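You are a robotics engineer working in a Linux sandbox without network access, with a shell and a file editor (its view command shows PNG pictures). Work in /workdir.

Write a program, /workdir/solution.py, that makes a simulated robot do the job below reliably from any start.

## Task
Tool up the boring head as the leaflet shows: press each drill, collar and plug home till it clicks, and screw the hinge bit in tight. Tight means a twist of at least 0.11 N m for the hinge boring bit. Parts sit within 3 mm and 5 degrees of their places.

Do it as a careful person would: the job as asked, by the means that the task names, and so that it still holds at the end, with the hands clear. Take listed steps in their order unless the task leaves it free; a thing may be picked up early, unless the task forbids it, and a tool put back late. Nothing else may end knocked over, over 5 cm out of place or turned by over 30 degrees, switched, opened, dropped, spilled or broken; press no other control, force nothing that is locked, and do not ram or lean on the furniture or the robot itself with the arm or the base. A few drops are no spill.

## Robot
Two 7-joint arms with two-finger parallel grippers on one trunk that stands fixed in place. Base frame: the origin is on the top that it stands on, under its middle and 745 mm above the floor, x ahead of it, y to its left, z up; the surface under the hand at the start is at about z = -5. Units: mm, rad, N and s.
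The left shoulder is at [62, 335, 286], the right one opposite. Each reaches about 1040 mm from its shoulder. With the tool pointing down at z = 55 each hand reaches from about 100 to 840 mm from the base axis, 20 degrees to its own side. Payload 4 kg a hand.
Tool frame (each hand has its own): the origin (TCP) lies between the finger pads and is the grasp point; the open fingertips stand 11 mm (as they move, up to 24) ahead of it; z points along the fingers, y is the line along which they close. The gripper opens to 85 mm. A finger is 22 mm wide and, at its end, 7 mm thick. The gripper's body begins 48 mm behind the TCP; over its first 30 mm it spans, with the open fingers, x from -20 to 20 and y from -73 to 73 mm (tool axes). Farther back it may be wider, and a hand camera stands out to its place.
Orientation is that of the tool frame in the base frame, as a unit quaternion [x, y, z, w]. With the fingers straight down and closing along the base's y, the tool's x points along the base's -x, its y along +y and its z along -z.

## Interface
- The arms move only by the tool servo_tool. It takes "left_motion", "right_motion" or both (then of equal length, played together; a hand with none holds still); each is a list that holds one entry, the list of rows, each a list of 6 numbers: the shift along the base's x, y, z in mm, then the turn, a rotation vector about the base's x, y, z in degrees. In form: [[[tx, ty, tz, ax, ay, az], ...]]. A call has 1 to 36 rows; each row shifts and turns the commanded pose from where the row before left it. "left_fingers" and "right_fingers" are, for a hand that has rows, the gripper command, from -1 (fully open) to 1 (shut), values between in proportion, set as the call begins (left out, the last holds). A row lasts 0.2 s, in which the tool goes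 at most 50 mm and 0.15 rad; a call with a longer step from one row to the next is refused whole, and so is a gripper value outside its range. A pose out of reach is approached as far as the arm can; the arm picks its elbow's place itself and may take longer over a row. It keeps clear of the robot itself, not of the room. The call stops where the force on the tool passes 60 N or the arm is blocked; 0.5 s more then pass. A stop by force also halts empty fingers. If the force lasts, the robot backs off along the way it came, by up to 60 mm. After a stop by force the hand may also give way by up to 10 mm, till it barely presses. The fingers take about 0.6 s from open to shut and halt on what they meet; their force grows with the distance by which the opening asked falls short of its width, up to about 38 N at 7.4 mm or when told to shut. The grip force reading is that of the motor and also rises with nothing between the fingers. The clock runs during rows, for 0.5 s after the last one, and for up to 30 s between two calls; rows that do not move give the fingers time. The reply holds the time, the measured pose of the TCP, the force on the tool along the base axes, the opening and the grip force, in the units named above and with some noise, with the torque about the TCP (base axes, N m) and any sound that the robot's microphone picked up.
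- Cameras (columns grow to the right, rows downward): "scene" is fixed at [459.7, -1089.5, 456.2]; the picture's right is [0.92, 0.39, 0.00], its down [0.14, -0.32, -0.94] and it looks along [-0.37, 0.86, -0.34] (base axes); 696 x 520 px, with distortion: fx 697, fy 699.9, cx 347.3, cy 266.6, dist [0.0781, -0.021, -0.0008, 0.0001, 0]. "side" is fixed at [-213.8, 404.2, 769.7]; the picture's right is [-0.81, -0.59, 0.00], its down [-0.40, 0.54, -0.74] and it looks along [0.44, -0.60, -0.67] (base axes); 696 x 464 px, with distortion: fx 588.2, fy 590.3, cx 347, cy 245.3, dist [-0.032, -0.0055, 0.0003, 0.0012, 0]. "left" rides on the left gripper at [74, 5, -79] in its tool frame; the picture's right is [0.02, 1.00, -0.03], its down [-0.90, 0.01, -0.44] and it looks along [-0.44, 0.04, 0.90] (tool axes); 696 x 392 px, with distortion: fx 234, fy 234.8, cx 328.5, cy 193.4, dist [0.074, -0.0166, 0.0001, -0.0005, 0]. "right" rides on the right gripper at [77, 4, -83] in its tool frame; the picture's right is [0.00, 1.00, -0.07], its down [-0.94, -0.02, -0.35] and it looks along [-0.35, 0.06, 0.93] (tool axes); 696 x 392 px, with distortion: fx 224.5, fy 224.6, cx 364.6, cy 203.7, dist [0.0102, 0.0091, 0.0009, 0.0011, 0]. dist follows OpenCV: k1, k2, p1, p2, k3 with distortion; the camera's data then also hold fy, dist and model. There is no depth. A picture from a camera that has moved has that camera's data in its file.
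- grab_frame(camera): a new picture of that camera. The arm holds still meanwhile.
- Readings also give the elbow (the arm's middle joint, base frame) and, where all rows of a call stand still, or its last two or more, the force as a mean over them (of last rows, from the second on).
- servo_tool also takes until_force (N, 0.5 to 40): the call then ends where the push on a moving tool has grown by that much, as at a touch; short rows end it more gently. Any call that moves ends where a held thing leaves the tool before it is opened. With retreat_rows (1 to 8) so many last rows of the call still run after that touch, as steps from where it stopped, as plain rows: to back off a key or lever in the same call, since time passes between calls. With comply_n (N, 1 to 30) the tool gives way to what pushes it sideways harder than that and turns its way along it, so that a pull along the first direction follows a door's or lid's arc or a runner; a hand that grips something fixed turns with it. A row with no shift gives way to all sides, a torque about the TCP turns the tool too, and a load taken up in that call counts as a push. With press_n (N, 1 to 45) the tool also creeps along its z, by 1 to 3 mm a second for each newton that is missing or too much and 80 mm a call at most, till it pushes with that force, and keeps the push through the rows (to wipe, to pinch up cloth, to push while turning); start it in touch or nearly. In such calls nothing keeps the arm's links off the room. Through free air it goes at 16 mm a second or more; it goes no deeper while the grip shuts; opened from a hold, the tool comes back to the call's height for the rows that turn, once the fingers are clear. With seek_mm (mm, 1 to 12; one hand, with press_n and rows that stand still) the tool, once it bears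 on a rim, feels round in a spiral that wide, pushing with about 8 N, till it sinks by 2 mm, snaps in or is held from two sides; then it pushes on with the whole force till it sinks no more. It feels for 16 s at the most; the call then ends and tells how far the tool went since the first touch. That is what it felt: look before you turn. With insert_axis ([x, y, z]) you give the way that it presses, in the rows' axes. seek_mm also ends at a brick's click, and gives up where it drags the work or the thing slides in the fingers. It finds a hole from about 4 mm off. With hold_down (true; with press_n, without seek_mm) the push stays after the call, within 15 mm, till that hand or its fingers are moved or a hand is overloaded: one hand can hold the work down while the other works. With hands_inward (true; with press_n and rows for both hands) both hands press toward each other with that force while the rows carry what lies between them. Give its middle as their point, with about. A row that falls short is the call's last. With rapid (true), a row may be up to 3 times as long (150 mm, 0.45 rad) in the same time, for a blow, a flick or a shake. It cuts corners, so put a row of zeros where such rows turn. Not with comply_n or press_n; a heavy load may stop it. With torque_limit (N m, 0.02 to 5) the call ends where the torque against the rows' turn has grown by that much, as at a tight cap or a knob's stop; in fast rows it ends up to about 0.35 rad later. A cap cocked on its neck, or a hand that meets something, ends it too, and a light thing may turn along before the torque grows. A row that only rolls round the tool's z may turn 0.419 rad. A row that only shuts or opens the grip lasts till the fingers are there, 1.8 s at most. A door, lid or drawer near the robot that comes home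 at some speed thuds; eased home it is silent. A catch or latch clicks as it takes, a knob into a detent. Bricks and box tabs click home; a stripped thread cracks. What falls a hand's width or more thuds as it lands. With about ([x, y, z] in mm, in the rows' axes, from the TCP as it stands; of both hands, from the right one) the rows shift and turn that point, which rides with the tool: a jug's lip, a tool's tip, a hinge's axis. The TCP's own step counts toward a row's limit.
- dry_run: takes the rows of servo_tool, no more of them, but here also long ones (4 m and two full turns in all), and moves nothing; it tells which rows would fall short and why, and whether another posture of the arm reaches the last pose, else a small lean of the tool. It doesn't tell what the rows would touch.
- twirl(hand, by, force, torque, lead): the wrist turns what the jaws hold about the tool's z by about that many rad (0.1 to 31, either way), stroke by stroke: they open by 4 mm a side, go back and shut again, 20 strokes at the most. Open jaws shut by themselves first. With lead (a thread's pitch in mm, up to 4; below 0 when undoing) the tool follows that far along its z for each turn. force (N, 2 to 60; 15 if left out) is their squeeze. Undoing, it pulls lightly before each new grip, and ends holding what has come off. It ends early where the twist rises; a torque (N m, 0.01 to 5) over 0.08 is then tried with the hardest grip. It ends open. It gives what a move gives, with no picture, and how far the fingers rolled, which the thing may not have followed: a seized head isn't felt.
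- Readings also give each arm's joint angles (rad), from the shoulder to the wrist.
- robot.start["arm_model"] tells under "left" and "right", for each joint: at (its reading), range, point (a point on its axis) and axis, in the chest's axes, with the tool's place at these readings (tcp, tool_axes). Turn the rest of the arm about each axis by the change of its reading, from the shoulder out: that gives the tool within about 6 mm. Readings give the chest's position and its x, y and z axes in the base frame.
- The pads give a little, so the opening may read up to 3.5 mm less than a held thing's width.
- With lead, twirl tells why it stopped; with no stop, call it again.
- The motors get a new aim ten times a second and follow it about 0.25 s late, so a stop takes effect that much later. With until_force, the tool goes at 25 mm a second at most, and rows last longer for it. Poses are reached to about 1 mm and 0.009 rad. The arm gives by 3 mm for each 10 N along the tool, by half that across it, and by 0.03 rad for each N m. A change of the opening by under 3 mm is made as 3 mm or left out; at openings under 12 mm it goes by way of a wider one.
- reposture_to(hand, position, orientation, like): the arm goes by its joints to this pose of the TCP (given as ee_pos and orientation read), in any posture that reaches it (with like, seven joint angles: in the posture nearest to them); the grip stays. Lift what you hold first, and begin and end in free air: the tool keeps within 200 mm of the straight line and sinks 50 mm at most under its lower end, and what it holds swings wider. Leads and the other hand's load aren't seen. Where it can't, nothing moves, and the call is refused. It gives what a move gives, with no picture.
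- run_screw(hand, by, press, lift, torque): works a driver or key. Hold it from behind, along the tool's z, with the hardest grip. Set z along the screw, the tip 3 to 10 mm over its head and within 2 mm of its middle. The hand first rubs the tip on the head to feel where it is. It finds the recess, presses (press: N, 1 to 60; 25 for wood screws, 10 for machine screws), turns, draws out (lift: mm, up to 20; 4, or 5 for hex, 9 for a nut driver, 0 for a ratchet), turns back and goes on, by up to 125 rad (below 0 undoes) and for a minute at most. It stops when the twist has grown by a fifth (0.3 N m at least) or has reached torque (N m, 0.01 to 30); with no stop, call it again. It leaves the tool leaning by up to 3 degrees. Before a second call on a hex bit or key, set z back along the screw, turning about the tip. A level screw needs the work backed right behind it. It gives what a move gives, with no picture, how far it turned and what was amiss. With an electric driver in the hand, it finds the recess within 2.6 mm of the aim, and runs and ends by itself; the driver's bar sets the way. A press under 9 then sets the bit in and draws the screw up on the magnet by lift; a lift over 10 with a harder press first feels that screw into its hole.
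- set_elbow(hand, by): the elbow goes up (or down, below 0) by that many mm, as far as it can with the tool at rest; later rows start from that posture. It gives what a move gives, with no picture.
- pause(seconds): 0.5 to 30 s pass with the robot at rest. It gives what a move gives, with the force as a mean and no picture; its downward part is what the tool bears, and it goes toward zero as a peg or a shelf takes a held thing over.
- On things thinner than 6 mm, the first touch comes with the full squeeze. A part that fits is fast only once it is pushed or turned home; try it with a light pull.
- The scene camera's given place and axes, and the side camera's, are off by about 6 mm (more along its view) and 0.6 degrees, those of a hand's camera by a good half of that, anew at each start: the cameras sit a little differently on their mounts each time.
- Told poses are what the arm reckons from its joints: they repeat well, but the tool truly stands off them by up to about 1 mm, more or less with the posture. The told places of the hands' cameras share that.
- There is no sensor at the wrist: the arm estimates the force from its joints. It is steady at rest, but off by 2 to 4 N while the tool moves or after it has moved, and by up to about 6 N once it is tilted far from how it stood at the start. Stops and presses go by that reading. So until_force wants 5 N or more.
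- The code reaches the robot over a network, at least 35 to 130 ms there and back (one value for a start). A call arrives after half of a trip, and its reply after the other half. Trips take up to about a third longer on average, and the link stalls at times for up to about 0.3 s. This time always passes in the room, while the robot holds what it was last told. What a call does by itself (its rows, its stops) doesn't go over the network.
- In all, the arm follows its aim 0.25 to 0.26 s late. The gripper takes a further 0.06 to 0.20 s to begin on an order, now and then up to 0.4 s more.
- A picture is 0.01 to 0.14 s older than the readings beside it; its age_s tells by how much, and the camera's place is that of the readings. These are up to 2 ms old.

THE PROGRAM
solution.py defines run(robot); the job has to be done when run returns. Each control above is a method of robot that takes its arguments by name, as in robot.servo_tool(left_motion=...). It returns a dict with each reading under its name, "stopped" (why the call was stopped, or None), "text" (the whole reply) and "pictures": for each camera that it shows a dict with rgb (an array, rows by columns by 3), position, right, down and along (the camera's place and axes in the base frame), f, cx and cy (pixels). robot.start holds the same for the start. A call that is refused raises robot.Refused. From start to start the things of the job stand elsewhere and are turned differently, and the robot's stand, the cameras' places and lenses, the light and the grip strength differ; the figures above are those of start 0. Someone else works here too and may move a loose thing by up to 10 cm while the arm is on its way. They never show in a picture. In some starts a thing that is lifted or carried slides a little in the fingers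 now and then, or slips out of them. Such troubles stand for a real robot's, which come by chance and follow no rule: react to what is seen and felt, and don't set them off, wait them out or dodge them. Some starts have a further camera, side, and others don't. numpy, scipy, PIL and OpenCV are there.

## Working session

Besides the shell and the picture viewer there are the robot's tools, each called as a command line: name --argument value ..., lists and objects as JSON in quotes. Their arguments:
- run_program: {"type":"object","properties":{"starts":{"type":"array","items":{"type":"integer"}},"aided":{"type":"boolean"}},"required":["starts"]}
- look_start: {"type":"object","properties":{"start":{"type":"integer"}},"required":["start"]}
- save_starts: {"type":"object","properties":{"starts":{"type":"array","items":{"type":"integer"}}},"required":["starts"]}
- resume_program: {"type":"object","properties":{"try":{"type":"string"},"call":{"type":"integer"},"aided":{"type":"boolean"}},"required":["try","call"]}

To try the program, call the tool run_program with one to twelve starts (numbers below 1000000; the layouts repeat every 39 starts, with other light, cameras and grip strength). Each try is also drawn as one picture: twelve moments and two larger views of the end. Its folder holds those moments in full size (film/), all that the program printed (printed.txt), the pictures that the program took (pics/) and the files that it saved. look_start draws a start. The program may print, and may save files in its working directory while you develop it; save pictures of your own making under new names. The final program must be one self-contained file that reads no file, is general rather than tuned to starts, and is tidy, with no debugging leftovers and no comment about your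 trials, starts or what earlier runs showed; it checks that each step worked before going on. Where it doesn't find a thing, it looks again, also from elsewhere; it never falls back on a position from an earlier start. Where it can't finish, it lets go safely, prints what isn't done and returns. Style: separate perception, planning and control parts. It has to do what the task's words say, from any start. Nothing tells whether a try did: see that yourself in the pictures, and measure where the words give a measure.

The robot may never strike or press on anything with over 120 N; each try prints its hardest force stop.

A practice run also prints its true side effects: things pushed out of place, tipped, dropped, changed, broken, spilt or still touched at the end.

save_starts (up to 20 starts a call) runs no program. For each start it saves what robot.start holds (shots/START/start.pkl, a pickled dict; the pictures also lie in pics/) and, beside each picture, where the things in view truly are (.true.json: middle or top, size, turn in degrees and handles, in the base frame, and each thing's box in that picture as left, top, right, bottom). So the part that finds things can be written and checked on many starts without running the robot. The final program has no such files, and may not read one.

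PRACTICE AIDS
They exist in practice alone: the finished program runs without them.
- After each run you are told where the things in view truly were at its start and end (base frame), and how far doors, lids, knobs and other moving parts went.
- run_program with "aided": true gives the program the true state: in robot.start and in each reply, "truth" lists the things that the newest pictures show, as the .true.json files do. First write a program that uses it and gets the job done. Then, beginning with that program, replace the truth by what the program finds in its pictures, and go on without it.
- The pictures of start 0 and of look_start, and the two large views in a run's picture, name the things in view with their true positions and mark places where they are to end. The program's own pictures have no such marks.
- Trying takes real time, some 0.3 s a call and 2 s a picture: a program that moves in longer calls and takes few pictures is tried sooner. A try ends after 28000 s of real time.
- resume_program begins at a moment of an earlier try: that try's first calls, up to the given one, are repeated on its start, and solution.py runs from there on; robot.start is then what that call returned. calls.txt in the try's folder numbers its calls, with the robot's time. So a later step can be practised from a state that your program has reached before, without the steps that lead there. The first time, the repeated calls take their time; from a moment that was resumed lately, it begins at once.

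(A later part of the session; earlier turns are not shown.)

```bash
cd /workdir && cat src/c_parts.py
```

```text
class Shape:
    """A turned part as sections (from z, to z, radius, radius, material) along its axis;
    z = 0 is the face that it sits on once it is fitted."""
    ANGLES = np.radians(np.arange(0, 181, 5))

    def __init__(self, sections, scale):
        self.sections = np.array([s[:4] for s in sections], float) * scale
        self.materials = [s[4] for s in sections]
        self.bore = 4.4 * scale if self.materials[0] == "brass" else 0.0
        self.foot, self.top = self.sections[0, 0], self.sections[-1, 1]
        self.middle = (self.foot + self.top) / 2
        self.corners = np.column_stack([self.sections[:, :2].ravel(), self.sections[:, 2:].ravel()])
        self.radius = self.corners[:, 1].max()
        zs = np.linspace(self.foot, self.top, 200)
        self.balance = np.average(zs, weights=self.radius_at(zs) ** 2)
        slopes = np.radians(np.arange(-25, 26))
        self.lying_slope = slopes[self.height(slopes[:, None], self.balance).argmin()]
        self._trace_edges()

    def radius_at(self, z):
        return np.interp(z, *self.corners.T, 0, 0)

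    def height(self, slope, z):
        """How high the axis is at z when the part touches a flat top with this slope."""
        along, r = self.corners.T
        return (r * np.cos(slope) - (along - z) * np.sin(slope)).max(axis=-1)

    def _trace_edges(self):
        """Points and tangents of all edges, and how much each shows from each angle to the axis."""
        points, tangents, ends = [], [], []
        for (z0, z1, r0, r1), side in product(self.sections, (-1, 1)):
            count = int((z1 - z0) / 2.5) + 1
            for share in (np.arange(count) + 0.5) / count:
                points.append([side * (r0 + share * (r1 - r0)), 0, z0 + share * (z1 - z0)])
                tangents.append(np.array([side * (r1 - r0), 0, z1 - z0]) / count)
            ends.append(len(points))
        rings = [(z, self.radius_at([z - 0.01, z + 0.01]).max()) for z in np.unique(self.sections[:, :2])]
        for z, r in rings + [(self.foot, self.bore)] * bool(self.bore):
            count = 2 * int(r) + 2
            for angle in (np.arange(count) + 0.5) * 2 * np.pi / count:
                points.append(r * heading(angle) + z * UP)
                tangents.append(heading(angle + np.pi / 2) * 2 * np.pi * r / count)
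            ends.append(len(points))
        self.edge_starts = [0] + ends[:-1]
        points, tangents = np.array(points), np.array(tangents)
        codes = np.array([self.materials.index(m) + 1 for m in self.materials])
        depths = np.arange(self.top - self.foot, self.foot - self.top, -0.5)
        weights = []
        for angle in self.ANGLES:
            toward = np.array([0, np.sin(angle), np.cos(angle)])
            across = np.cross(tangents, toward)
            probes = (points + [[[-0.5]], [[0.5]]] * unit(across))[:, :, None] + depths[:, None] * toward
            inside = np.hypot(probes[..., 0], probes[..., 1]) < self.radius_at(probes[..., 2])
            first, hit = inside.argmax(axis=2), inside.any(axis=2)
            x, y, z = np.moveaxis(np.take_along_axis(probes, first[..., None, None], axis=2)[:, :, 0], -1, 0)
            seen = hit * (np.hypot(x, y) >= self.bore) * codes[np.searchsorted(self.sections[:-1, 1], z)]
            hidden = (hit & (depths[first] > 1.0)).all(axis=0)
            weights.append(norm(across) * ~hidden * np.where(seen[0] != seen[1], 1.0, 0.3))
        self.points, self.tangents, self.weights = (np.float32(a) for a in (points, unit(tangents), weights))


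def drill_sections(flute, colour):
    return [(-18, 0, 5, 5, "steel"), (0, 4, 7.5, 7.5, "steel"), (4, 16, 8, 8, colour),
            (16, 20, 7.5, 7.5, "steel"), (20, 62, flute, flute, colour)]


SECTIONS = {
    "thick black drill": drill_sections(4.0, "black"), "thin black drill": drill_sections(2.5, "black"),
    "thick orange drill": drill_sections(4.0, "orange"), "thin orange drill": drill_sections(2.5, "orange"),
    "plug": [(-11.5, 0, 5, 5, "blue"), (0, 14.5, 10, 10, "blue")],
    "collar": [(0, 11.5, 10, 10, "brass"), (11.5, 19, 10, 4.8, "brass")],
    "hinge bit": [(-9, 0, 4.6, 4.6, "steel"), (0, 25, 9, 9, "steel"), (25, 39.5, 17.3, 17.3, "black")]}
STEADY = ("plug", "collar")
WARMTH = {"blue": (-9, -0.25), "black": (-0.45, 0.6), "brass": (0.4, 9), "orange": (0.6, 9)}


@dataclass(eq=False)
class Part:
    """A part with the place of its seating face and the direction of its axis."""
    name: str
    shape: Shape
    p: np.ndarray
    axis: np.ndarray
    score: float = 0.0

    @property
    def centre(self):
        return self.at(self.shape.middle)

    def at(self, z):
        return self.p + z * self.axis

    def vector(self):
        return np.concatenate([self.centre, self.axis])

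    @property
    def upright(self):
        return self.axis[2] > 0.97

    def in_frame(self, frame):
        return replace(self, p=frame.local(self.p), axis=self.axis @ frame.R)

    def carried_by(self, frame):
        return replace(self, p=frame.world(self.p), axis=frame.R @ self.axis)

    def solids(self):
        return [Solid.rod(self.at(z0), self.at(z1), max(r0, r1)) for z0, z1, r0, r1 in self.shape.sections]


class Patch:
    """The piece of a view around one place, as a field of edges. Each edge is stored by twice
    its angle, so that it does not matter which of its sides is the darker one."""

    def __init__(self, view, centre, half, solids):
        self.eye = Pose(view.pose.p, axes_about(unit(centre - view.pose.p)))
        distance = norm(centre - view.pose.p)
        self.step = 0.6 * distance / view.focal[0]
        self.zoom, self.n = distance / self.step, 2 * int(half / self.step / 2)
        span = np.arange(-self.n, self.n + 1) * self.step
        points = self.eye.world(grid(span, span, distance))
        self.tones = cv2.GaussianBlur(tones(view.sample(points)) - view.camera.cast, (0, 0), 1.1)
        clear = view.sees(points[::2, ::2], border=2).astype(np.float32)
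        self.clear = cv2.erode(cv2.resize(clear, points.shape[:2]), np.ones((5, 5)))
        self.solids = [s for s in solids if (s.entry(self.eye.p, points[::8, ::8] - self.eye.p) < 1 + 25 / distance).any()]
        depth = np.full(clear.shape, 9.0)
        for solid in self.solids:
            depth = np.minimum(depth, solid.entry(self.eye.p, points[::2, ::2] - self.eye.p))
        self.depth = cv2.erode(cv2.resize(np.float32(depth * distance), points.shape[:2]), np.ones((3, 3)))
        gy, gx = np.gradient(self.tones, axis=(0, 1))
        energy = (gx * gx + gy * gy).sum(axis=-1)
        floor = 5 * np.median(energy) + 1e-4
        strength = self.clear / (0.5 * energy + cv2.GaussianBlur(energy, (0, 0), 3.0) + floor)
        self.edges = np.dstack([(gy * gy - gx * gx).sum(axis=-1), -2 * (gx * gy).sum(axis=-1)]) * strength[..., None]
        self.spread(0)

    def spread(self, blur):
        edges = cv2.GaussianBlur(self.edges, (0, 0), blur / self.step) if blur else self.edges
        self.field = np.float32(np.dstack([edges, self.clear, self.depth]))

    def read(self, image, local):
        pixels = np.float32(local[..., :2] * (self.zoom / local[..., 2:]) + self.n)
        return cv2.remap(image, pixels, None, cv2.INTER_LINEAR)

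    def support(self, local, tangents):
        """How well edges run along the tangents at the points (in eye axes), and which are in sight."""
        a, b, clear, depth = np.moveaxis(self.read(self.field, local), -1, 0)
        x, y = tangents[..., 0], tangents[..., 1]
        front = local[..., 2] < depth + 2
        return front * (a * (x * x - y * y) + 2 * b * x * y) / (x * x + y * y + 1e-6), front * clear

    def frames(self, shape, xs):
        """The origins and axes, in eye axes, of a shape at poses xs, each with its y toward the eye."""
        centre, axis = self.eye.local(xs[:, :3]), xs[:, 3:] @ self.eye.R
        side = unit(np.cross(axis, centre) + 1e-9)
        axes = np.stack([side, np.cross(axis, side), axis], axis=1)
        angle = np.arccos(np.clip(-(axis * unit(centre)).sum(axis=1), -1, 1))
        return np.float32(centre - shape.middle * axis)[:, None], np.float32(axes), angle

    def outline(self, shape, xs):
        """The supported, the visible and the whole length of each edge of a shape at poses xs (middle and axis)."""
        origin, axes, angle = self.frames(shape, xs)
        weights = shape.weights[np.rint(angle / shape.ANGLES[1]).astype(int)]
        value, seen = self.support(origin + shape.points @ axes, shape.tangents @ axes)
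        return np.add.reduceat([weights * value, weights * seen, weights], shape.edge_starts, axis=2)


def climb(patches, score, xs, freedom, blurs, tidy=lambda xs: xs):
    """A random search for the best-scoring vector, on ever sharper edges."""
    rng = np.random.default_rng(0)
    for blur in blurs:
        for patch in patches:
            patch.spread(blur)
        keep = 3 + int(6 * blur)
        for size in np.array([1.0, 0.7, 0.5, 0.35] + [0.2, 0.12, 0.08] * (blur == 0)) * (0.6 + blur):
            best = xs[np.argsort(-score(xs))[:keep]]
            tries = np.repeat(best, 90 // len(best), axis=0)
            xs = np.vstack([best, tidy(tries + rng.normal(size=tries.shape) * freedom * size)])
    values = score(xs)
    return xs[values.argmax()], float(values.max())


FREE, LEVEL, UPRIGHT = np.ones(6), np.array([1, 1, 0, 1, 1, 0]), np.array([1, 1, 0, 0, 0, 0])


def outline_score(patches, shape, xs):
    """The share of an outline that lies on edges; support that is spread over all its edges counts most."""
    found, seen, whole = np.sum([patch.outline(shape, xs) for patch in patches], axis=0)
    found, seen = np.sqrt(np.maximum(found * seen, 0)).sum(axis=1), seen.sum(axis=1) + 1e-6
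    return found ** 2 / seen / (np.maximum(seen, 0.45 * whole.sum(axis=1)) + 15.0 * len(patches))


def fit_part(patches, name, shape, seeds, freedom, blurs=(2.2, 1.0, 0)):
    """The pose near the seeds at which a part's outline lies best on the edges."""
    def tidy(xs):
        axes = unit(xs[:, 3:]) if freedom[5] else np.hstack([unit(xs[:, 3:5]) * np.sqrt(1 - xs[:, 5:] ** 2), xs[:, 5:]])
        return np.hstack([xs[:, :3], axes])

    lever = np.repeat([1, 2 / (shape.top - shape.foot)], 3)
    x, score = climb(patches, lambda xs: outline_score(patches, shape, xs), np.reshape(seeds, (-1, 6)),
                     freedom * lever, blurs, tidy)
    return Part(name, shape, x[:3] - shape.middle * x[3:], x[3:], score)


def patches_at(views, centre, half, solids, most=5):
    """Patches from the views that show a place best and from different sides."""
    if not views:
        return []
    probes = centre + 8 * np.array([heading(a) for a in np.arange(5) * 1.257])
    merits = np.array([view.sees(probes, solids, 8).mean() ** 2 * view.focal[0] / norm(view.pose.p - centre) for view in views])
    sides = unit([view.pose.p - centre for view in views])
    patches = []
    while len(patches) < most and merits.max() > 0.15:
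        best = merits.argmax()
        patches.append(Patch(views[best], centre, half, solids))
        merits *= np.clip(0.5 + norm(sides - sides[best]), 0, 1)
        merits[best] = 0
    return patches


def colours_agree(patches, part):
    """Whether the main material of a part has the colour that it should have, and is darker than its
    surroundings if it is black."""
    shape = part.shape
    main = np.argmax(shape.sections[:, 2] * 100 + shape.sections[:, 1] - shape.sections[:, 0])
    z0, z1, radius, _ = shape.sections[main]
    radius *= 0.7 if len(set(shape.materials)) == 1 else 1
    spots = np.float32([radius * heading(a) + z * UP for a in np.radians(range(45, 136, 15))
                        for z in np.linspace(z0, z1, 5)[1:-1]])
    warmth, contrast = [], []
    for patch in patches:
        origin, axes, _ = patch.frames(shape, part.vector()[None])
        tone = np.median(patch.read(patch.tones, origin + spots @ axes)[0], axis=0)
        warmth.append(tone[1])
        contrast.append(tone[0] - np.percentile(patch.tones[..., 0], 70))
    low, high = WARMTH[shape.materials[main]]
    part.note = np.median(warmth), np.median(contrast)
    return low < np.median(warmth) < high and (shape.materials[main] != "black" or np.median(contrast) < -0.05)


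def surface_below(points, solids):
    """The places on top of the solids that lie under points, and the numbers of those solids."""
    points = np.array(points, float)
    level, number = np.full(points.shape[:-1], -999.0), np.zeros(points.shape[:-1], int)
    for i, solid in enumerate(solids):
        if abs(solid.pose.R[2, 2]) > 0.999:
            local = np.abs(solid.pose.local(points)[..., :2])
            over = norm(local) < solid.half[0] if solid.round else (local < solid.half[:2]).all(axis=-1)
            over &= solid.pose.p[2] + solid.half[2] > level
            level, number = np.where(over, solid.pose.p[2] + solid.half[2], level), np.where(over, i, number)
    points[..., 2] = level
    return points, number


def find_in_hole(patches, name, shape, hole, _):
    return fit_part(patches, name, shape, [*(hole + shape.middle * UP), *UP], 0.5 * UPRIGHT, (0,))


def propped_poses(shape, places, solids):
    """The poses (middle and axis) in which an edge props a part up that balances over one of these places."""
    corner, span = places.mean(axis=0) - 110, np.arange(0, 221, 2.0)
    relief = surface_below(corner + grid(span, span), solids)[0][..., 2]
    z = np.linspace(shape.foot + 0.1, shape.top - 0.1, 16)
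    r, slopes = shape.radius_at(z), np.radians(np.arange(-80, 81, 4))[:, None]
    out = (z - shape.balance) * np.cos(slopes) + r * np.sin(slopes)
    up = (z - shape.balance) * np.sin(slopes) - r * np.cos(slopes)
    poses = []
    for angle in np.arange(32) * np.pi / 16:
        cells = np.rint(((places - corner)[:, None, None, :2] + out[..., None] * heading(angle)[:2]) / 2).astype(int)
        heights = (relief[cells[..., 1], cells[..., 0]] - up).max(axis=-1)
        stable = heights <= ndimage.minimum_filter1d(heights + 0.7, 5)
        place, slope = np.nonzero(stable & (np.abs(slopes[:, 0] - shape.lying_slope) > 0.09) & (np.abs(slopes[:, 0]) < 1.35))
        axes = np.cos(slopes[slope]) * heading(angle) + np.sin(slopes[slope]) * UP
        middles = np.column_stack([places[place, :2], heights[place, slope]]) + (shape.middle - shape.balance) * axes
        poses += list(np.hstack([middles, axes]))
    poses = np.reshape(poses, (-1, 6))
    cores = poses[:, None, :3] + (z[1::2, None] - shape.middle) * poses[:, None, 3:]
    room = Obstacles(solids).distances(cores.reshape(-1, 3)).min(axis=0).reshape(-1, 8)
    return list(poses[(room > np.minimum.reduce([r, z - shape.foot, shape.top - z])[1::2] - 3).all(axis=1)])


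def find_resting(patches, name, shape, spot, solids):
    """The likeliest way in which this part lies, stands or leans near a spot."""
    length = shape.top - shape.foot
    reach = 4.5 * int(2 + length / 16)
    span = np.arange(-reach, reach + 1, 4.5)
    places = surface_below(spot + grid(span, span).reshape(-1, 3), solids)[0]

    def seeds(slope, count):
        lift = shape.height(slope, shape.middle) * UP
        return [[*(place + lift), *(np.cos(slope) * heading(a) + np.sin(slope) * UP)]
                for place in places for a in np.arange(count) * 2 * np.pi / count]

    def rests(part):
        rims = part.p + shape.points @ axes_about(part.axis).T
        gaps = np.sort(Obstacles(solids).distances(rims).min(axis=0))
        return gaps[len(gaps) // 12] > -2.5 and gaps[0] < 3.0

    fits = [fit_part(patches, name, shape, seeds(shape.lying_slope, 12 + int(length / 2)), LEVEL)]
    for slope in [np.pi / 2] + [-np.pi / 2] * bool(length < 60):
        fits.append(fit_part(patches, name, shape, seeds(slope, 1), UPRIGHT))
    for fit in fits:
        fit.score *= 1.0 if rests(fit) else 0.4
    best = max(fits, key=lambda fit: fit.score)
    tipped = seeds(-np.pi / 4, 12) if length < 30 else []
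    free = fit_part(patches, name, shape, [best.vector()] + tipped + propped_poses(shape, places, solids), FREE)
    differs = angle_between(free.axis, best.axis) > 0.07 or norm(free.centre - best.centre) > 3
    return free if differs and free.score > best.score + 0.025 and rests(free) else best


def find_again(views, part, solids):
    """Where exactly close views show a known part; None if it is no longer there."""
    patches = [Patch(view, part.centre, 22 + part.shape.top - part.shape.middle, solids) for view in views]
    seeds = part.vector() + np.pad(grid(range(-6, 7, 3), range(-6, 7, 3)).reshape(-1, 3), ((0, 0), (0, 3)))
    found = fit_part(patches, part.name, part.shape, seeds, UPRIGHT if abs(part.axis[2]) > 0.97 else LEVEL)
    dbg('again', part.name, round(found.score, 2), found.centre - part.centre, np.degrees(angle_between(found.axis, part.axis)).round(1))
    least = 0.42 if part.upright and part.name in STEADY else 0.22
    plain = found.score > least + 0.08 and norm(found.centre - part.centre) < 3
    if found.score < least or not plain and not colours_agree(patches, found):
        return None
    # A small error of height looks like a shift along the line of sight, so such a shift is not believed.
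    sight = unit(found.centre - views[-1].pose.p)
    back = np.clip((part.centre - found.centre) @ sight * sight[2], -1.5, 1.5) / sight[2]
    return replace(found, p=found.p + back * sight * [1, 1, 0])


def is_in_place(views, part, solids):
    """Whether the views show an upright part, by its outline and its colour, just where it should be."""
    patches = patches_at(views, part.centre + 15 * UP, 62, solids)
    if not patches:
        return False
    found = find_in_hole(patches, part.name, part.shape, part.p, solids)
    dbg('in place', part.name, round(found.score, 2), colours_agree(patches, found), round(norm(found.p - part.p), 1))
    return found.score > 0.17 and norm(found.p - part.p) < 3 and colours_agree(patches, found)


def find_in_hand(view, held):
    """Where a part (in the tool frame) has slid to between the pads: the part itself if it shows
    no clear change, None if it is not seen."""
    down = unit(view.tool.R[2] * [-1, 0, -1])
    ways = np.array([down, np.cross([0, 1, 0], down), [0, 1, 0]])
    pads, length = np.array([0.0, 0.0, 18.0]), held.shape.top - held.shape.foot
    patch = Patch(view, view.tool.world(held.centre + length / 8 * down), 22 + length / 2, [])

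    def slid(xs):
        turns = turn(xs[:, 3:] * [0, 0.05, 0])
        return pads + turns @ (held.centre - pads) + xs[:, :3] @ ways, turns @ held.axis

    def score(xs):
        centre, axis = slid(xs)
        fit = outline_score([patch], held.shape, np.hstack([view.tool.world(centre), axis @ view.tool.R.T]))
        return fit - np.minimum(np.abs(xs), 8) @ [0.003, 0.012, 0.01, 0.008]

    freedom, play = np.array([1, 1, 0.4, 0.7]), np.array([2, 1.5, 1.2, 1.0])
    _, unmoved = climb([patch], score, np.zeros((1, 4)), freedom, (0.6, 0), lambda xs: np.clip(xs, -play, play))
    seeds = [[a, b, 0, c] for a in np.arange(-6, 0.7 * length, 2) for b in (-4, 0, 4) for c in range(-10, 11, 2)]
    x, best = climb([patch], score, np.array(seeds), freedom, (1.5, 0.6, 0))
    dbg('in hand', held.name, round(unmoved, 2), round(best, 2), x)
    if best < max(unmoved + 0.08, 0.2):
        return held if unmoved > 0.2 else None
    (centre,), (axis,) = slid(x[None])
    return replace(held, p=centre - held.shape.middle * axis, axis=axis)


def odd_spots(views, area, solids, parts):
    """The places in an area (a grid of 2.5 mm) where the tops of the furniture look unlike
    their surroundings from all sides, the oddest first."""
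    points, numbers = surface_below(area, solids)
    inner = (ndimage.minimum_filter(numbers, 3) == ndimage.maximum_filter(numbers, 3)) & (points[..., 2] < 100)
    total, weights = np.zeros((2, *numbers.shape), np.float32)
    for view in views:
        rays = view.pose.p - points
        merit = view.focal[0] * rays[..., 2] ** 2 / norm(rays) ** 3
        seen = inner & (merit > 0.12) & (rays[..., 2] > 0)
        seen[seen] = view.sees(points[seen] + UP, solids + parts, 6)
        seen = ndimage.binary_erosion(seen | ~inner) & inner
        tone = tones(view.sample(points, cv2.GaussianBlur(view.rgb, (0, 0), 1.0)))
        for number, box in enumerate(ndimage.find_objects((numbers + 1) * seen)):
            if box:
                mine = seen[box] & (numbers[box] == number)
                usual = np.median(tone[box][mine], axis=0)
                for _ in range(2):
                    trust = np.float32(mine / (0.05 + norm(tone[box] - usual) ** 2))[..., None]
                    sums = cv2.blur(cv2.blur(np.dstack([tone[box] * trust, trust]), (19, 19)), (19, 19))
                    usual = sums[..., :3] / (sums[..., 3:] + 1e-6)
                total[box] += mine * merit[box] * np.minimum(norm((tone[box] - usual) * [0.5, 1, 1]), 0.6)
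                weights[box] += mine * merit[box]
    oddness = cv2.GaussianBlur(total, (0, 0), 2.0) / (cv2.GaussianBlur(weights, (0, 0), 2.0) + 0.1)
    odd_spots.last = oddness, weights
    return points[tuple(peaks(oddness, 0.15, 9).T)]


@dataclass
class Tray:
    """One of the two blocks that the tools come in; its frame lies mid-way on its top."""
    frame: Pose
    scale: float

    @property
    def solid(self):
        return Solid.box(self.frame, np.multiply([-85, -60, -26], self.scale), np.multiply([85, 60, 0], self.scale))

    @property
    def places(self):
        """Where it may have holes."""
        return self.frame.world(grid([-55, 0, 55], [-32, 32]).reshape(-1, 3) * self.scale)


def find_tray(views, head, side):
    """Fits the tray beyond one end of the head (side -1 or 1) by the edges of its top; None if not seen."""
    guess = head.frame.world([325 * side, 0, (26.5 - Head.HEIGHT) * head.scale])
    patches = patches_at(views, guess, 150, head.solids(), 6)
    rim = [([x, y, 0], [1, 0, 0]) for x in range(-80, 81, 8) for y in (-60, 60)]
    rim += [([x, y, 0], [0, 1, 0]) for x in (-85, 85) for y in range(-56, 57, 8)]
    points, tangents = np.moveaxis(np.array(rim) * head.scale, 1, 0)

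    def score(xs):
        axes = turn(-xs[:, 3:] * UP)
        found, seen = np.sum([p.support(p.eye.local(xs[:, None, :3] + points @ axes), tangents @ axes @ p.eye.R)
                              for p in patches], axis=(0, 3))
        return found / (seen + 20)

    if not patches:
        return None
    seeds = [[*(guess + shift), head.yaw] for shift in grid(range(-30, 31, 3), range(-30, 31, 3)).reshape(-1, 3)]
    x, quality = climb(patches, score, np.array(seeds), np.array([1, 1, 0, 0.01]), (2.0, 0.8, 0))
    return Tray(Pose(x[:3], turn(UP * x[3])), head.scale) if quality > 0.3 else None
```

```bash
cd /workdir && cat src/b_percept.py; cat dev/tail.py; cat dev/x_drop.py
```

```text
# ======================================================================================
# Perception
# ======================================================================================

class Camera:
    """What is learnt about one hand camera: the error of its seat on the hand (a shift in mm and
    a turn in mrad, in camera axes), and its colour cast."""

    def __init__(self):
        self.mount, self.cast = np.zeros(6), np.zeros(3, np.float32)


class View:
    """A hand camera's picture, with the pose and opening of that hand."""

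    def __init__(self, picture, camera, tool, opening):
        self.camera, self.tool, self.opening = camera, tool, opening
        self.rgb = np.ascontiguousarray(picture["rgb"])
        axes = np.column_stack([picture["right"], picture["down"], picture["along"]])
        self.told = Pose(np.array(picture["position"], float), Rotation.from_matrix(axes).as_matrix())
        self.focal = np.array([picture["f"], picture.get("fy", picture["f"])], float)
        self.centre = np.array([picture["cx"], picture["cy"]], float)
        self.dist = np.array(picture.get("dist", np.zeros(5)), float)
        self.size = np.array(self.rgb.shape[1::-1])
        self._pose = None, None

    def mounted(self, mount):
        return Pose(self.told.world(mount[:3]), self.told.R @ turn(mount[3:] / 1000))

    @property
    def pose(self):
        if self._pose[0] is not self.camera.mount:
            self._pose = self.camera.mount, self.mounted(self.camera.mount)
        return self._pose[1]

    def _distort(self, xy):
        k1, k2, p1, p2, k3 = self.dist
        x, y = xy[..., 0], xy[..., 1]
        r2 = np.minimum(x * x + y * y, 4.0)
        gain = 1 + r2 * (k1 + r2 * (k2 + r2 * k3))
        return np.stack([x * gain + 2 * p1 * x * y + p2 * (r2 + 2 * x * x),
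                         y * gain + 2 * p2 * x * y + p1 * (r2 + 2 * y * y)], axis=-1)

    def project(self, points, pose=None):
        c = (pose or self.pose).local(points)
        xy = np.clip(c[..., :2] / np.maximum(c[..., 2:], 1e-3), -5, 5)
        return self._distort(xy) * self.focal + self.centre

    def rays(self, pixels):
        """Unit directions of the lines of sight through pixels."""
        seen = (np.asarray(pixels, float) - self.centre) / self.focal
        xy = seen.copy()
        for _ in range(12):
            xy += 0.8 * (seen - self._distort(xy))
        return unit(np.concatenate([xy, np.ones_like(xy[..., :1])], axis=-1)) @ self.pose.R.T

    def on_level(self, pixels, z):
        rays = self.rays(pixels)
        return self.pose.p + rays * (z - self.pose.p[2]) / np.minimum(rays[..., 2:], -1e-3)

    def sample(self, points, image=None):
        """The picture's values (or those of an image made from it) at points in space."""
        image = self.rgb.astype(np.float32) if image is None else image
        pixels = self.project(points).astype(np.float32)
        flat = pixels.reshape(-1, 2)
        padded = np.resize(flat, (len(flat) // 512 + 1, 512, 2))
        values = cv2.remap(image, padded, None, cv2.INTER_LINEAR, borderMode=cv2.BORDER_REPLICATE)
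        values = values.reshape(-1, *image.shape[2:])[:len(flat)]
        return values.reshape(pixels.shape[:-1] + image.shape[2:])

    def own_fingers(self):
        tip, gap = fingertip_reach(self.opening), self.opening / 2
        solids = [Solid.box(self.tool, [-21, -75, -100], [21, 75, -47])]
        for side in (-1, 1):
            for x, inner, outer, back, front in ((11.5, -0.3, 8, 38, -0.5), (9, 7, 14, 38, 5),
                                                 (20, 0, 35, 75, 37), (20, -gap / 2, 35, 75, 52)):
                y = sorted([side * (gap + inner), side * (gap + outer)])
                solids.append(Solid.box(self.tool, [-x, y[0], tip - back], [x, y[1], tip - front]))
        return solids

    def sees(self, points, solids=(), border=3):
        """Which points are in the picture, and hidden neither by the fingers nor by solids."""
        pixels = self.project(points)
        seen = ((pixels > border) & (pixels < self.size - 1 - border)).all(axis=-1)
        rays = (points - self.pose.p)[seen]
        free = np.ones(len(rays), bool)
        for solid in [*self.own_fingers(), *solids]:
            to_middle = solid.pose.p - self.pose.p
            near = norm(np.cross(rays, to_middle)) < norm(solid.half) * norm(rays)
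            free[near] &= solid.entry(self.pose.p, rays[near]) >= 1
        seen[seen] = free
        return seen


def grid(xs, ys, z=0.0):
    x, y = np.meshgrid(xs, ys)
    return np.stack([x, y, np.full(x.shape, float(z))], axis=-1)


def peaks(score, least, apart):
    """Rows and columns of the local maxima of a map, best first."""
    found = np.argwhere((score >= ndimage.maximum_filter(score, apart)) & (score > least))
    return found[np.argsort(-score[tuple(found.T)])]


def fine_peak(score):
    """Column and row of a map's maximum, between the cells, and its value."""
    row, column = np.add(np.unravel_index(score[1:-1, 1:-1].argmax(), np.subtract(score.shape, 2)), 1)

    def offset(a, b, c):
        return float(np.clip((c - a) / max(4 * b - 2 * a - 2 * c, 1e-9), -1, 1))
    place = [column + offset(*score[row, column - 1:column + 2]),
             row + offset(*score[row - 1:row + 2, column])]
    return np.array(place), float(score[row, column])


@dataclass
class Head:
    """The boring head. Its frame lies mid-row on the chucks' tops, with x toward the hinge
    spindle; `scale` is the size of the whole kit against the drawing."""
    frame: Pose
    scale: float

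    SOCKETS = np.array([[32.0 * i - 154, 0, 0] for i in range(9)] + [[154.0, 0, 0]])
    HEIGHT = 92.0

    @staticmethod
    def from_vector(x):
        return Head(Pose(np.array(x[:3]), turn(UP * x[3])), float(x[4]))

    def vector(self):
        return np.array([*self.frame.p, self.yaw, self.scale])

    @property
    def yaw(self):
        return float(np.arctan2(self.frame.R[1, 0], self.frame.R[0, 0]))

    @property
    def sockets(self):
        return self.frame.world(self.SOCKETS * self.scale)

    @property
    def bench_z(self):
        return self.frame.p[2] - self.HEIGHT * self.scale

    def solids(self):
        s = self.scale
        solids = [Solid.box(self.frame, np.multiply([-199, -49, -92], s), np.multiply([199, 49, -86], s)),
                  Solid.box(self.frame, np.multiply([-177, -35, -86], s), np.multiply([177, 35, -24], s))]
        for socket, radius in zip(self.sockets, [11] * 9 + [15]):
            solids.append(Solid.rod(socket - 24 * s * UP, socket, radius * s))
        for bolt in self.frame.world(grid([-188, 188], [-38, 38], -86).reshape(-1, 3) * s):
            solids.append(Solid.rod(bolt, bolt + 5 * s * UP, 6 * s))
        return solids


def find_head(view, bench_z):
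    """A rough head from one view: the row of ten dark holes in light rims. None if not seen."""
    step = 1.5
    level = bench_z + 0.96 * Head.HEIGHT
    reach = np.arange(-450, 450, step)
    points = grid(view.pose.p[0] + reach, view.pose.p[1] + reach, level)
    shade = np.log(view.sample(points).min(axis=-1) + 15)
    pits = cv2.GaussianBlur(shade, (0, 0), 5.0 / step) - cv2.GaussianBlur(shade, (0, 0), 2.6 / step)
    pits[~view.sees(points)] = -1
    cells = peaks(pits, 0.03, 9)[:120]
    a, b = (cells[i.ravel()] for i in np.indices((len(cells), len(cells))))
    keep = np.abs(norm(b - a) * step / 128 - 0.96) < 0.13
    a, b = a[keep], b[keep]
    best, row = 0.04, None
    for first in range(5 if len(a) else 0):
        share = (Head.SOCKETS[:, 0] - Head.SOCKETS[first, 0]) / 128
        share = np.concatenate([share, share[:9] + 0.07, share[:9] - 0.07])
        at = a[:, None] + share[:, None] * (b - a)[:, None]
        value = ndimage.map_coordinates(pits, at.transpose(2, 0, 1), order=1, cval=-1)
        score = np.sort(value[:, :10], axis=1)[:, :5].mean(axis=1) - np.maximum(value[:, 10:], 0).mean(axis=1)
        if score.max() > best:
            best, row = score.max(), at[score.argmax(), :10]
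    if row is None:
        return None
    first, last = points[0, 0] + np.column_stack([row[[0, -1], ::-1] * step, [0, 0]])
    along = last - first
    return Head.from_vector([*(first + last) / 2, np.arctan2(along[1], along[0]), norm(along) / 308])


def find_hole(view, guess, radius, search, least=0.7):
    """The middle of a dark round hole that lies level near `guess`, or None."""
    step = 0.25
    n, m = int(1.75 * radius / step), int(search / step)
    span = np.arange(-n - m, n + m + 1) * step
    shade = view.sample(guess + grid(span, span)).mean(axis=-1)
    distance = norm(grid(span[m:-m], span[m:-m]))
    pixel = norm(guess - view.pose.p) / view.focal[0]
    pattern = np.tanh((distance - radius) / pixel).astype(np.float32)
    mask = ((distance < 1.75 * radius) & (distance > radius - 4 * pixel)).astype(np.float32)
    score = cv2.matchTemplate(shade, pattern, cv2.TM_CCOEFF_NORMED, mask=mask)
    place, quality = fine_peak(np.nan_to_num(score, posinf=0, neginf=0))
    if quality < least or np.abs(place - m).max() > m - 1:
        return None
    return guess + np.append((place - m) * step, 0)


def sight_sockets(view, head, search):
    """The numbers and pixels of the empty sockets that a view shows clearly."""
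    sockets = head.sockets
    rims = sockets[:, None] + 11 * np.array([heading(a) for a in np.arange(6) * np.pi / 3])
    clear = view.sees(rims).all(axis=1) & (unit(view.pose.p - sockets)[:, 2] > 0.55)
    found = {i: find_hole(view, sockets[i], 5.4 * head.scale, search) for i in np.flatnonzero(clear)}
    numbers = [i for i, place in found.items() if place is not None]
    return np.array(numbers, int), view.project(np.reshape([found[i] for i in numbers], (-1, 3)))


def calibrate(views, head):
    """Fits the head and the cameras' seats to the sockets seen from many sides. Gives the head
    and the remaining error in pixels."""
    cameras = list(dict.fromkeys(view.camera for view in views))
    end = 5 + 6 * len(cameras)
    error = np.inf
    for search in (14, 5, 3):
        sightings = [(view, *sight_sockets(view, head, search)) for view in views]
        sightings = [s for s in sightings if len(s[1]) >= 3]
        if not sightings:
            break

        def misses(x):
            sockets = Head.from_vector(x).sockets
            seats = dict(zip(cameras, x[5:end].reshape(-1, 6)))
            return np.concatenate([
                (view.project(sockets[numbers] + sway, view.mounted(seats[view.camera])) - pixels).ravel()
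                for (view, numbers, pixels), sway in zip(sightings, x[end:].reshape(-1, 3))])

        def residuals(x):
            return np.concatenate([misses(x) / 0.25, x[5:end] / np.resize([4, 4, 4, 8, 8, 8], end - 5), x[end:] / 0.3])

        start = np.concatenate([head.vector(), *(camera.mount for camera in cameras), np.zeros(3 * len(sightings))])
        x = least_squares(residuals, start, loss="soft_l1", f_scale=2.0, x_scale="jac").x
        head, error = Head.from_vector(x), float(np.median(np.abs(misses(x))))
        for camera, seat in zip(cameras, x[5:end].reshape(-1, 6)):
            camera.mount = seat
    return head, error


def tones(rgb):
    """Log brightness, red against blue, and green against both."""
    mix = np.float32([[1 / 3, 1.2, -0.9], [1 / 3, 0, 1.8], [1 / 3, -1.2, -0.9]])
    return np.log(np.float32(rgb) + 10) @ mix


def balance_colours(views, head):
    """Takes each camera's colour cast from the head's grey top plate."""
    plate = head.frame.world(grid(range(-160, 161, 8), [-27, -22, 22, 27], -24).reshape(-1, 3) * head.scale)
    for camera in {view.camera for view in views}:
        greys = np.vstack([tones(view.sample(plate))[view.sees(plate + UP, head.solids())]
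                           for view in views if view.camera is camera])
        if len(greys):
            camera.cast[1:] = np.median(greys, axis=0)[1:]


@dataclass
class Leaflet:
    """The leaflet on its easel. Its frame lies mid-way along the lower edge, with x to the reader's
    right and y up the sheet; the sheet measures 400 by 285 times `scale`."""
    frame: Pose
    scale: float

    SLOPE = np.radians(60)
    DRAWINGS = ((-183, -73, 178, 206, 1.0), (-54, 54, 149, 175, 0.5), (73, 182, 154, 180, 0.5),
                (-54, 54, 44, 73, 1.0), (70, 186, 46, 75, 0.9), (-140, -119, 68, 88, 0.8),
                (-190, -10, 260, 280, 0.5), (68, 186, 115, 129, 0.45))

    @staticmethod
    def at(x, bench_z):
        axes = turn(UP * x[2]) @ turn([Leaflet.SLOPE, 0, 0])
        return Leaflet(Pose(np.array([x[0], x[1], bench_z + 6]), axes), float(x[3]))

    def solids(self):
        w, h = 200 * self.scale + 4, 285 * self.scale + 4
        foot = Pose(self.frame.p, self.frame.R @ turn([-self.SLOPE, 0, 0]))
        return [Solid.box(self.frame, [-w, -8, -12], [w, h, 4]),
                Solid.box(foot, [-w, 0.3 * h, -8], [w, 0.66 * h, 0.5 * h])]


def find_leaflet(views, head):
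    """Fits the sheet, with its dark drawings, to the views. None if it is not there."""
    pattern = np.full((405, 520), 0.45, np.float32)
    pattern[60:345, 60:460] = 1
    for left, right, low, high, dark in Leaflet.DRAWINGS:
        pattern[60 + low:60 + high, 260 + left:260 + right] = 1 - dark
    shades, masks = [], []
    for view in views:
        pixels = grid(np.arange(0, view.size[0], 4), np.arange(0, view.size[1], 4))[..., :2]
        mask = view.sees(view.pose.p + 200 * view.rays(pixels)).astype(np.float32)
        masks.append(cv2.erode(cv2.resize(mask, tuple(view.size)), np.ones((13, 13))))
        shades.append(np.log(view.rgb.min(axis=-1).astype(np.float32) + 25))

    def scorer(blur, step):
        spots = grid(np.arange(-230, 231, step), np.arange(-30, 280, step)).reshape(-1, 3)
        expected = cv2.GaussianBlur(pattern, (0, 0), blur)[60 + spots[:, 1].astype(int), 260 + spots[:, 0].astype(int)]
        images = [np.dstack([cv2.GaussianBlur(s * m, (0, 0), blur * 0.6)
                             / (cv2.GaussianBlur(m, (0, 0), blur * 0.6) + 1e-4), m]) for s, m in zip(shades, masks)]

        def score(xs):
            points = np.array([Leaflet.at(x, head.bench_z).frame.world(spots * x[3]) for x in xs])
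            total = weights = 0
            for view, image in zip(views, images):
                value, weight = np.moveaxis(view.sample(points, image), -1, 0)
                share = weight.mean(axis=1)
                weight = weight / (weight.sum(axis=1, keepdims=True) + 1e-6)
                a, b = (v - (weight * v).sum(axis=1, keepdims=True) for v in (value, expected))
                spread = np.sqrt((weight * a * a).sum(axis=1) * (weight * b * b).sum(axis=1) + 1e-5)
                total, weights = total + share * (weight * a * b).sum(axis=1) / spread, weights + share
            return total / (weights + 0.1)
        return score

    xs = np.array([[*head.frame.world([u, v, 0])[:2], head.yaw + yaw, 1.07] for u in range(-240, 241, 20)
                   for v in range(60, 300, 14) for yaw in np.radians(range(-28, 29, 7))])
    rng = np.random.default_rng(0)
    for blur, step, keep in ((12, 14, 40), (7, 9, 12), (4, 7, 6), (2, 6, 4)):
        score = scorer(blur, step)
        for _ in range(5):
            values = np.concatenate([score(part) for part in np.array_split(xs, len(xs) // 200 + 1)])
            best = xs[np.argsort(-values)[:keep]]
            tries = np.repeat(best, 120 // keep, axis=0)
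            xs = np.vstack([best, tries + rng.normal(size=tries.shape) * blur * [0.6, 0.6, 0.004, 0.003]])
    return Leaflet.at(xs[0], head.bench_z) if values.max() > 0.5 else None




# ---- development harness ----
import json as _json, time as _time, sys as _sys, pickle as _pickle, builtins as _bi
_log = open('log.txt', 'w', buffering=1)
_meta = open('views.jsonl', 'w', buffering=1)
np.set_printoptions(suppress=True, precision=2, linewidth=200)
def dbg(*a): _bi.print('#', *a, file=_log)
def print(*a):
    _bi.print('!!', *a, file=_log)
    if str(a[0]).startswith('Stopped'): _bi.print(str(a[0])[:200])
_state = {'n': 0, 'truth': {}, 't0': _time.time()}
_call = Rig.call
def _logged(self, control, **k):
    h = k.get('hand') or k.get('camera') or ('left' if 'left_motion' in k else 'right')
    if h not in ('left', 'right'): h = 'left'
    a = {x: (np.round(np.sum(v[0], axis=0), 1).tolist() + [len(v[0])] if x.endswith('motion') else np.round(v, 2).tolist() if not isinstance(v, (str, bool)) else v) for x, v in k.items() if x not in ('hand', 'orientation', 'camera')}
    try:
        r = _call(self, control, **k)
    except Setback as e:
        _bi.print('REFUSED', control, h, a, e, file=_log); raise
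    _state['n'] += 1
    if 'truth' in r: _state['truth'] = r['truth']
    g = self.reading
    if control == 'grab_frame':
        _meta.write(_json.dumps({'n': _state['n'], 'hand': k['camera'], 'p': g[h + '_ee_pos'], 'q': g[h + '_orientation'], 'open': g[h + '_opening'], 'truth': r.get('truth'), 'joints': {x: g[x + '_joint angles'] for x in ('left', 'right')}}) + '\n')
        _state['v'] = _state.get('v', -1) + 1
        _bi.print(_state['n'], 'LOOK', h, 'view', _state['v'], file=_log); return r
    extra = {x: v for x, v in r.items() if not x.startswith(('left_', 'right_', 'chest', 'truth', 'text', 'pictures', 'time', 'left joints', 'right joints')) and v is not None}
    arm = self.arms[h]
    for x in list(extra):
        if x.startswith('stopped ') : del extra[x]
    if 'stopped' in extra: extra['stopped'] = extra['stopped'].split(': ', 1)[-1][:70]
    if arm.hold and r.get('truth'):
        c = arm.pose.world(arm.hold.part.centre); t = min(r['truth'], key=lambda t: norm(np.array(t.get('centre', [9999] * 3)) - c))
        extra['slid'] = np.round((np.array(t.get('centre', [0] * 3)) - c) @ arm.pose.R).astype(int).tolist(), int(t.get('tilt', 0) - np.degrees(angle_between(arm.pose.R @ arm.hold.part.axis, UP)))
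    if 'like' in a: extra['dq'] = round(float(np.abs(np.array(a.pop('like')) - g[h + '_joint angles']).max()), 2); a.pop('position'); extra['q'] = np.round(g[h + '_joint angles'], 2).tolist()
    _bi.print(_state['n'], f"{g['time_s']:.0f}s/{_time.time() - _state['t0']:.0f}", control[:5], h[0], ' '.join(f"{x.replace(h + '_', '')[:7]}={v}" for x, v in a.items()).replace('.0,', ',').replace(', ', ','), '->', g[h + '_ee_pos'], 'F', g[h + '_force'], 'T', g[h + '_wrist_torque'][2], 'o', g[h + '_opening'], extra or '', file=_log)
    if 'seek_mm' in k or control == 'twirl' or _state.get('verbose'): _bi.print('   TEXT', ' | '.join(l for l in r['text'].split('\n') if not l.startswith(('left_', 'right_', 'chest', 'time_s')))[:400], file=_log)
    return r
Rig.call = _logged

_run = run
def run(robot):
    import traceback
    try: _run(robot)
    except Exception:
        _bi.print(traceback.format_exc(), file=_log); raise
    dbg('END')

# ---- practice: let parts fall on purpose, to exercise the recovery ----
import copy as _copy
_put, _fit = Fitter.put, Fitter.fit
_drop = {'todo': False, 'k': 0, 'rng': None}
def _snap(bench, tag, **more):
    b = _copy.copy(bench); b.views = []; b.rig = None
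    rd = {k: v for k, v in bench.rig.reading.items() if k != 'pictures'}; rd['arm_model'] = bench.rig.robot.start['arm_model']
    d = dict(head=b.head.vector(), leaf=(b.leaflet.frame.p, b.leaflet.frame.R, b.leaflet.scale), trays=[(t.frame.p, t.frame.R) for t in b.trays], holes=b.holes,
             loose=[(p.name, p.p, p.axis) for p in b.loose], fitted=[(p.name, p.p, p.axis) for p in b.fitted], reading=rd, n=_state['n'], **more)
    _pickle.dump(d, open(f'{tag}_{_state["n"]:04d}.pkl', 'wb'))
def _put2(self, arm, station, reach):
    if _drop['todo']:
        _drop['todo'] = False
        rng = _drop['rng']
        q1 = self.bench.space(arm).path(arm.joints, reach.posture) if self.bench.park(self.rig.other(arm)) is None else None
        qs = np.vstack([np.linspace(a, b, 30) for a, b in zip([arm.joints] + q1, q1)])
        ps = arm.model.chain(qs)[0]; s = np.append(0, np.cumsum(norm(np.diff(ps, axis=0))))
        i = min(int(np.searchsorted(s, rng.uniform(0, min(0.7 * s[-1], 200)))), len(s) - 1); j = min(int(np.searchsorted(s, s[i] + 35)), len(s) - 1)
        arm.travel(q1[:i // 30] + [qs[i]])
        arm.glide(arm.model.pose(qs[j]), 100, **{arm.hand + '_fingers': float(1 - (arm.opening + 12) / 42.5)})
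        arm.set_opening(0)
        dbg('DROP', arm.hold.part.name, arm.pose.p)
        _snap(self.bench, 'drop', name=arm.hold.part.name, at=arm.pose.p)
        raise Setback('dropped on purpose')
    _put(self, arm, station, reach)
def _fit2(self, name, socket):
    if _drop['rng'] is None: _drop['rng'] = np.random.default_rng(int(abs(self.bench.head.frame.p[0]) * 1000) + SEED)
    if name == 'collar' and not any(norm(p.p - self.bench.head.sockets[socket]) < 1 for p in self.bench.fitted): return
    _drop['todo'] = True
    try:
        _fit(self, name, socket); dbg('STEP OK', name, socket)
    except Setback as e:
        print('STEP FAILED', name, socket, e)
        _snap(self.bench, 'fail', name=name, socket=socket)
        stuck = [p for p in self.bench.loose if p.name == name and p not in _drop['orig']]
        for p in stuck: self.bench.loose.remove(p); self.bench.fitted.append(p)
        if not stuck: self.bench.fitted.append(Part(name, self.bench.shapes[name], np.array([0, 0, -500.]), UP))
        for arm in self.rig.arms.values():
            if arm.hold: raise
_survey = Bench.survey
def _survey2(self):
    _survey(self); _drop['orig'] = list(self.loose)
Fitter.put, Fitter.fit, Bench.survey = _put2, _fit2, _survey2
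SEED = 0
```

```bash
cd /workdir && cat dev/ed.py dev/l.sh dev/s.sh dev/d.sh dev/two.sh; ls; ls tries 2>/dev/null | tail -30; sed -n 60,179p src/e_plan.py
```

```text
def sub(f,a,b,n=1):
    f='/workdir/src/'+{'a':'a_common','b':'b_percept','c':'c_parts','d':'d_kin','e':'e_plan','f':'f_moves','g':'g_control','h':'h_job','i':'i_fit'}[f]+'.py'
    s=open(f).read()
    if isinstance(a,tuple):
        i=s.index(a[0]);j=s.index(a[1],i+1) if a[1] else len(s);s=s[:i]+b+s[j:]
    else:
        assert a in s,(f,a);s=s.replace(a,b,n)
    open(f,'w').write(s)
# usage: l.sh RUN from to  (call numbers)
awk -v a=$2 -v b=$3 '$1+0>0{n=$1} n>=a&&n<=b' runs/$1/log.txt | sed -E "s/ [0-9]+s\/[0-9]+//; s/servo //; s/motion=//; s/,0,0,0,([0-9]+)\]/|\1]/; s/, /,/g; s/'dq': [0-9.]+,'q': \[[^]]*\]//; s/the force on the tool changed[^']*/touch/; s/\{\}//; s/ T -?[0-9.]+//; s/'//g" | cut -c1-${4:-170}
for d in runs/$1_start*; do echo "== ${d#*start}: $(grep -c . $d/log.txt) refused $(grep -c REFUSED $d/log.txt) seeks $(grep -c 'seek_mm' $d/log.txt) thuds $(grep -c thud $d/log.txt) strokes $(grep '# stroke' $d/log.txt | tail -1 | cut -c10-) $(grep '# touch' $d/log.txt| cut -c3-12|tr '\n' ' ')"; grep '^!!' $d/log.txt | cut -c4-${2:-90} | uniq -c | head -${3:-8} | sed 's/^ *//'; done
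for d in runs/$1_start*; do echo "== ${d#*start} ok $(grep -c 'STEP OK' $d/log.txt)"; awk '$1+0>0{n=$1} /^!!/&&!/on purpose/{print n, $0}' $d/log.txt | sed 's/!! //; s/STEP FAILED/FAILED/; s/no way was found.*/NOROUTE/; s/thin //g; s/thick //g; s/the //g; s/is not where it was/moved/; s/stopped (.* hand): //' | cut -c1-${2:-70} | uniq -c -f1 | sed 's/^ *1 //; s/^ *//' | head -${3:-16} | tr '\n' ';'; echo; done
# usage: two.sh script arg  -> runs halves in parallel
export OMP_NUM_THREADS=1 OPENBLAS_NUM_THREADS=1
python3 $1 $2 0 2 > /tmp/a.txt 2>&1 & python3 $1 $2 1 2 > /tmp/b.txt 2>&1; wait; cat /tmp/a.txt /tmp/b.txt | sed 's/np.float64//g; s/, /,/g' | cut -c1-220
__pycache__
dev
pics
runs
shots
solution.py
src
start0
view
        self.large = Obstacles(solids)
        self.beyond_shoulder = Obstacles([s for s in solids if norm((s.pose.p - model.shoulder)[:2]) > 5])

    def hand_room(self, poses):
        return self.obstacles.clearance(np.array([t.p for t in poses]), np.array([t.R for t in poses]), self.groups)

    def arm_room(self, q):
        p, R, points, _ = self.model.chain(q)
        shoulder, elbow, wrist = self.model.shoulder, points[:, 3], points[:, 5]
        room = np.full(len(q), Obstacles.FAR)
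        for obstacles, a, b, radii in ((self.beyond_shoulder, shoulder, elbow, [66, 60, 56, 56, 56, 60, 66, 72]),
                                       (self.large, elbow, wrist, [66, 58, 50, 48, 50, 58, 62])):
            shares = np.arange(1, len(radii) + 1)[:, None, None] / len(radii)
            distance = obstacles.distances((a + shares * (b - a)).reshape(-1, 3)).min(axis=0)
            room = np.minimum(room, (distance.reshape(len(radii), -1).T - radii).min(axis=1))
        upper = elbow - shoulder
        for *centre, radius in ([0, 0, -10, 55], [0, 0, -90, 70], [75, 0, -115, 45], [0, 0, -180, 45]):
            offset = p + R @ centre - shoulder
            share = np.clip((offset * upper).sum(axis=1) / norm(upper) ** 2, 0, 1)
            room = np.minimum(room, norm(offset - share[:, None] * upper) - radius - np.where(share < 0.2, 75, 55))
        return room

    def room(self, q):
        p, R, _, _ = self.model.chain(q)
        return np.minimum(self.arm_room(q), self.obstacles.clearance(p, R, self.groups))

    def effort(self, q, near):
        """How little a posture is liked: far from `near`, close to a limit, twisted, or with a low elbow."""
        _, _, points, _ = self.model.chain(q)
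        return (norm((q - near) * [1, 1, 1, 1, 0.6, 0.6, 0.4]) + 4 * np.maximum(0.3 - self.model.slack(q), 0)
                + 3 * np.maximum(0.6 - q[:, 3], 0) + 2 * np.clip(0.45 - q[:, 5], 0, 0.5)
                + np.maximum(np.abs(q[:, [2, 4]]) - 1.3, 0).sum(axis=1) + np.maximum(550 - points[:, 3, 2], 0) / 200
                + sum(2.0 * (norm(q - bad) < 0.4) for bad in self.refused))

    def posture_for(self, poses, near):
        """The best posture at the first pose from which the arm can follow all the others,
        and its effort; (None, inf) if there is none."""
        first = q = self.model.postures(poses[0])
        effort = np.zeros(len(q))
        for pose in poses:
            if not len(q):
                break
            moved, good = self.model.converge(q, pose)
            good &= (self.arm_room(moved) > 4) & (np.abs(moved - q).max(axis=1) < 0.7)
            effort = np.maximum(effort, self.effort(moved, near))
            first, q, effort = first[good], moved[good], effort[good]
        return (first[effort.argmin()], effort.min()) if len(q) else (None, np.inf)

    def path(self, start, goal):
        """Postures that lead from start to goal along clear straight lines in joint space."""
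        ends = np.array([start, goal])
        end_room = np.minimum(self.room(ends), self.TRAVEL_ROOM) - 1.5

        def clear(a, b):
            q = np.linspace(a, b, int(norm(b - a) / 0.025) + 2)
            if any(norm(q - bad).min() < min(0.25, 0.7 * norm(ends - bad).min()) for bad in self.refused):
                return False
            needed = np.minimum((end_room + 40 * norm(q[:, None] - ends)).min(axis=1), self.TRAVEL_ROOM)
            return all((self.room(q[k::5]) > needed[k::5]).all() for k in range(min(5, len(q))))

        if clear(start, goal):
            return [goal]
        for height in (200, 260, 330, 400):
            route = [start]
            for q in ends:
                pose = self.model.pose(q)
                raised, good = self.model.converge(q[None], pose.shifted(UP * max(height - pose.p[2], 0)), 10)
                route += list(raised[good])
            route.append(goal)
            if all(clear(a, b) for a, b in zip(route, route[1:])):
                return self._shortened(route, clear)
        return self._shortened(self._explore(start, goal, clear), clear)

    def _explore(self, start, goal, clear):
        """Grows random trees from both ends until they meet."""
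        rng = np.random.default_rng(len(self.refused))
        trees = [[start]], [[goal]]
        bearable = max(self.effort(q[None], q)[0] for q in (start, goal)) + 0.3
        for attempt in range(1200):
            aim = start + rng.random() * (goal - start) + rng.normal(size=7) * (0.25 + attempt / 600)
            if attempt % 2:
                smaller = min(trees, key=len)
                aim = smaller[rng.integers(len(smaller))][-1] + rng.normal(size=7) * 0.25
            aim = np.clip(aim, self.model.low + 0.15, self.model.high - 0.15)
            if self.effort(aim[None], aim)[0] > bearable + attempt / 150 or self.room(aim[None])[0] < self.TRAVEL_ROOM:
                continue
            joined = []
            for tree in trees:
                for route in sorted(tree, key=lambda r: norm(r[-1] - aim))[:2]:
                    if clear(route[-1], aim):
                        tree.append(route + [aim])
                        joined.append(route)
                        break
            if len(joined) == 2:
                return joined[0] + [aim] + joined[1][::-1]
        raise Setback("no clear way for the arm")

    @staticmethod
    def _shortened(route, clear):
        short, i = [], 0
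        while i < len(route) - 1:
            i = next(j for j in range(len(route) - 1, i, -1) if j == i + 1 or clear(route[i], route[j]))
            short.append(route[i])
        return short


def pointing_down(yaw, pitch=0.0, roll=0.0):
    """Tool axes with the fingers down and the camera behind them as seen along `yaw`;
    a pitch swings the fingers forward, a roll sideways."""
    return turn(UP * yaw) @ np.diag([-1.0, 1.0, -1.0]) @ turn([roll, 0, 0]) @ turn([0, -pitch, 0])


CAMERA, SIGHT = np.array([80.0, 0.0, -83.0]), unit([-0.27, 0, 1])


def sighting_pose(target, axes, distance):
    """The tool pose that has a target in the free part of the picture, at this distance."""
    return Pose(target - axes @ (CAMERA + distance * SIGHT), axes)
```

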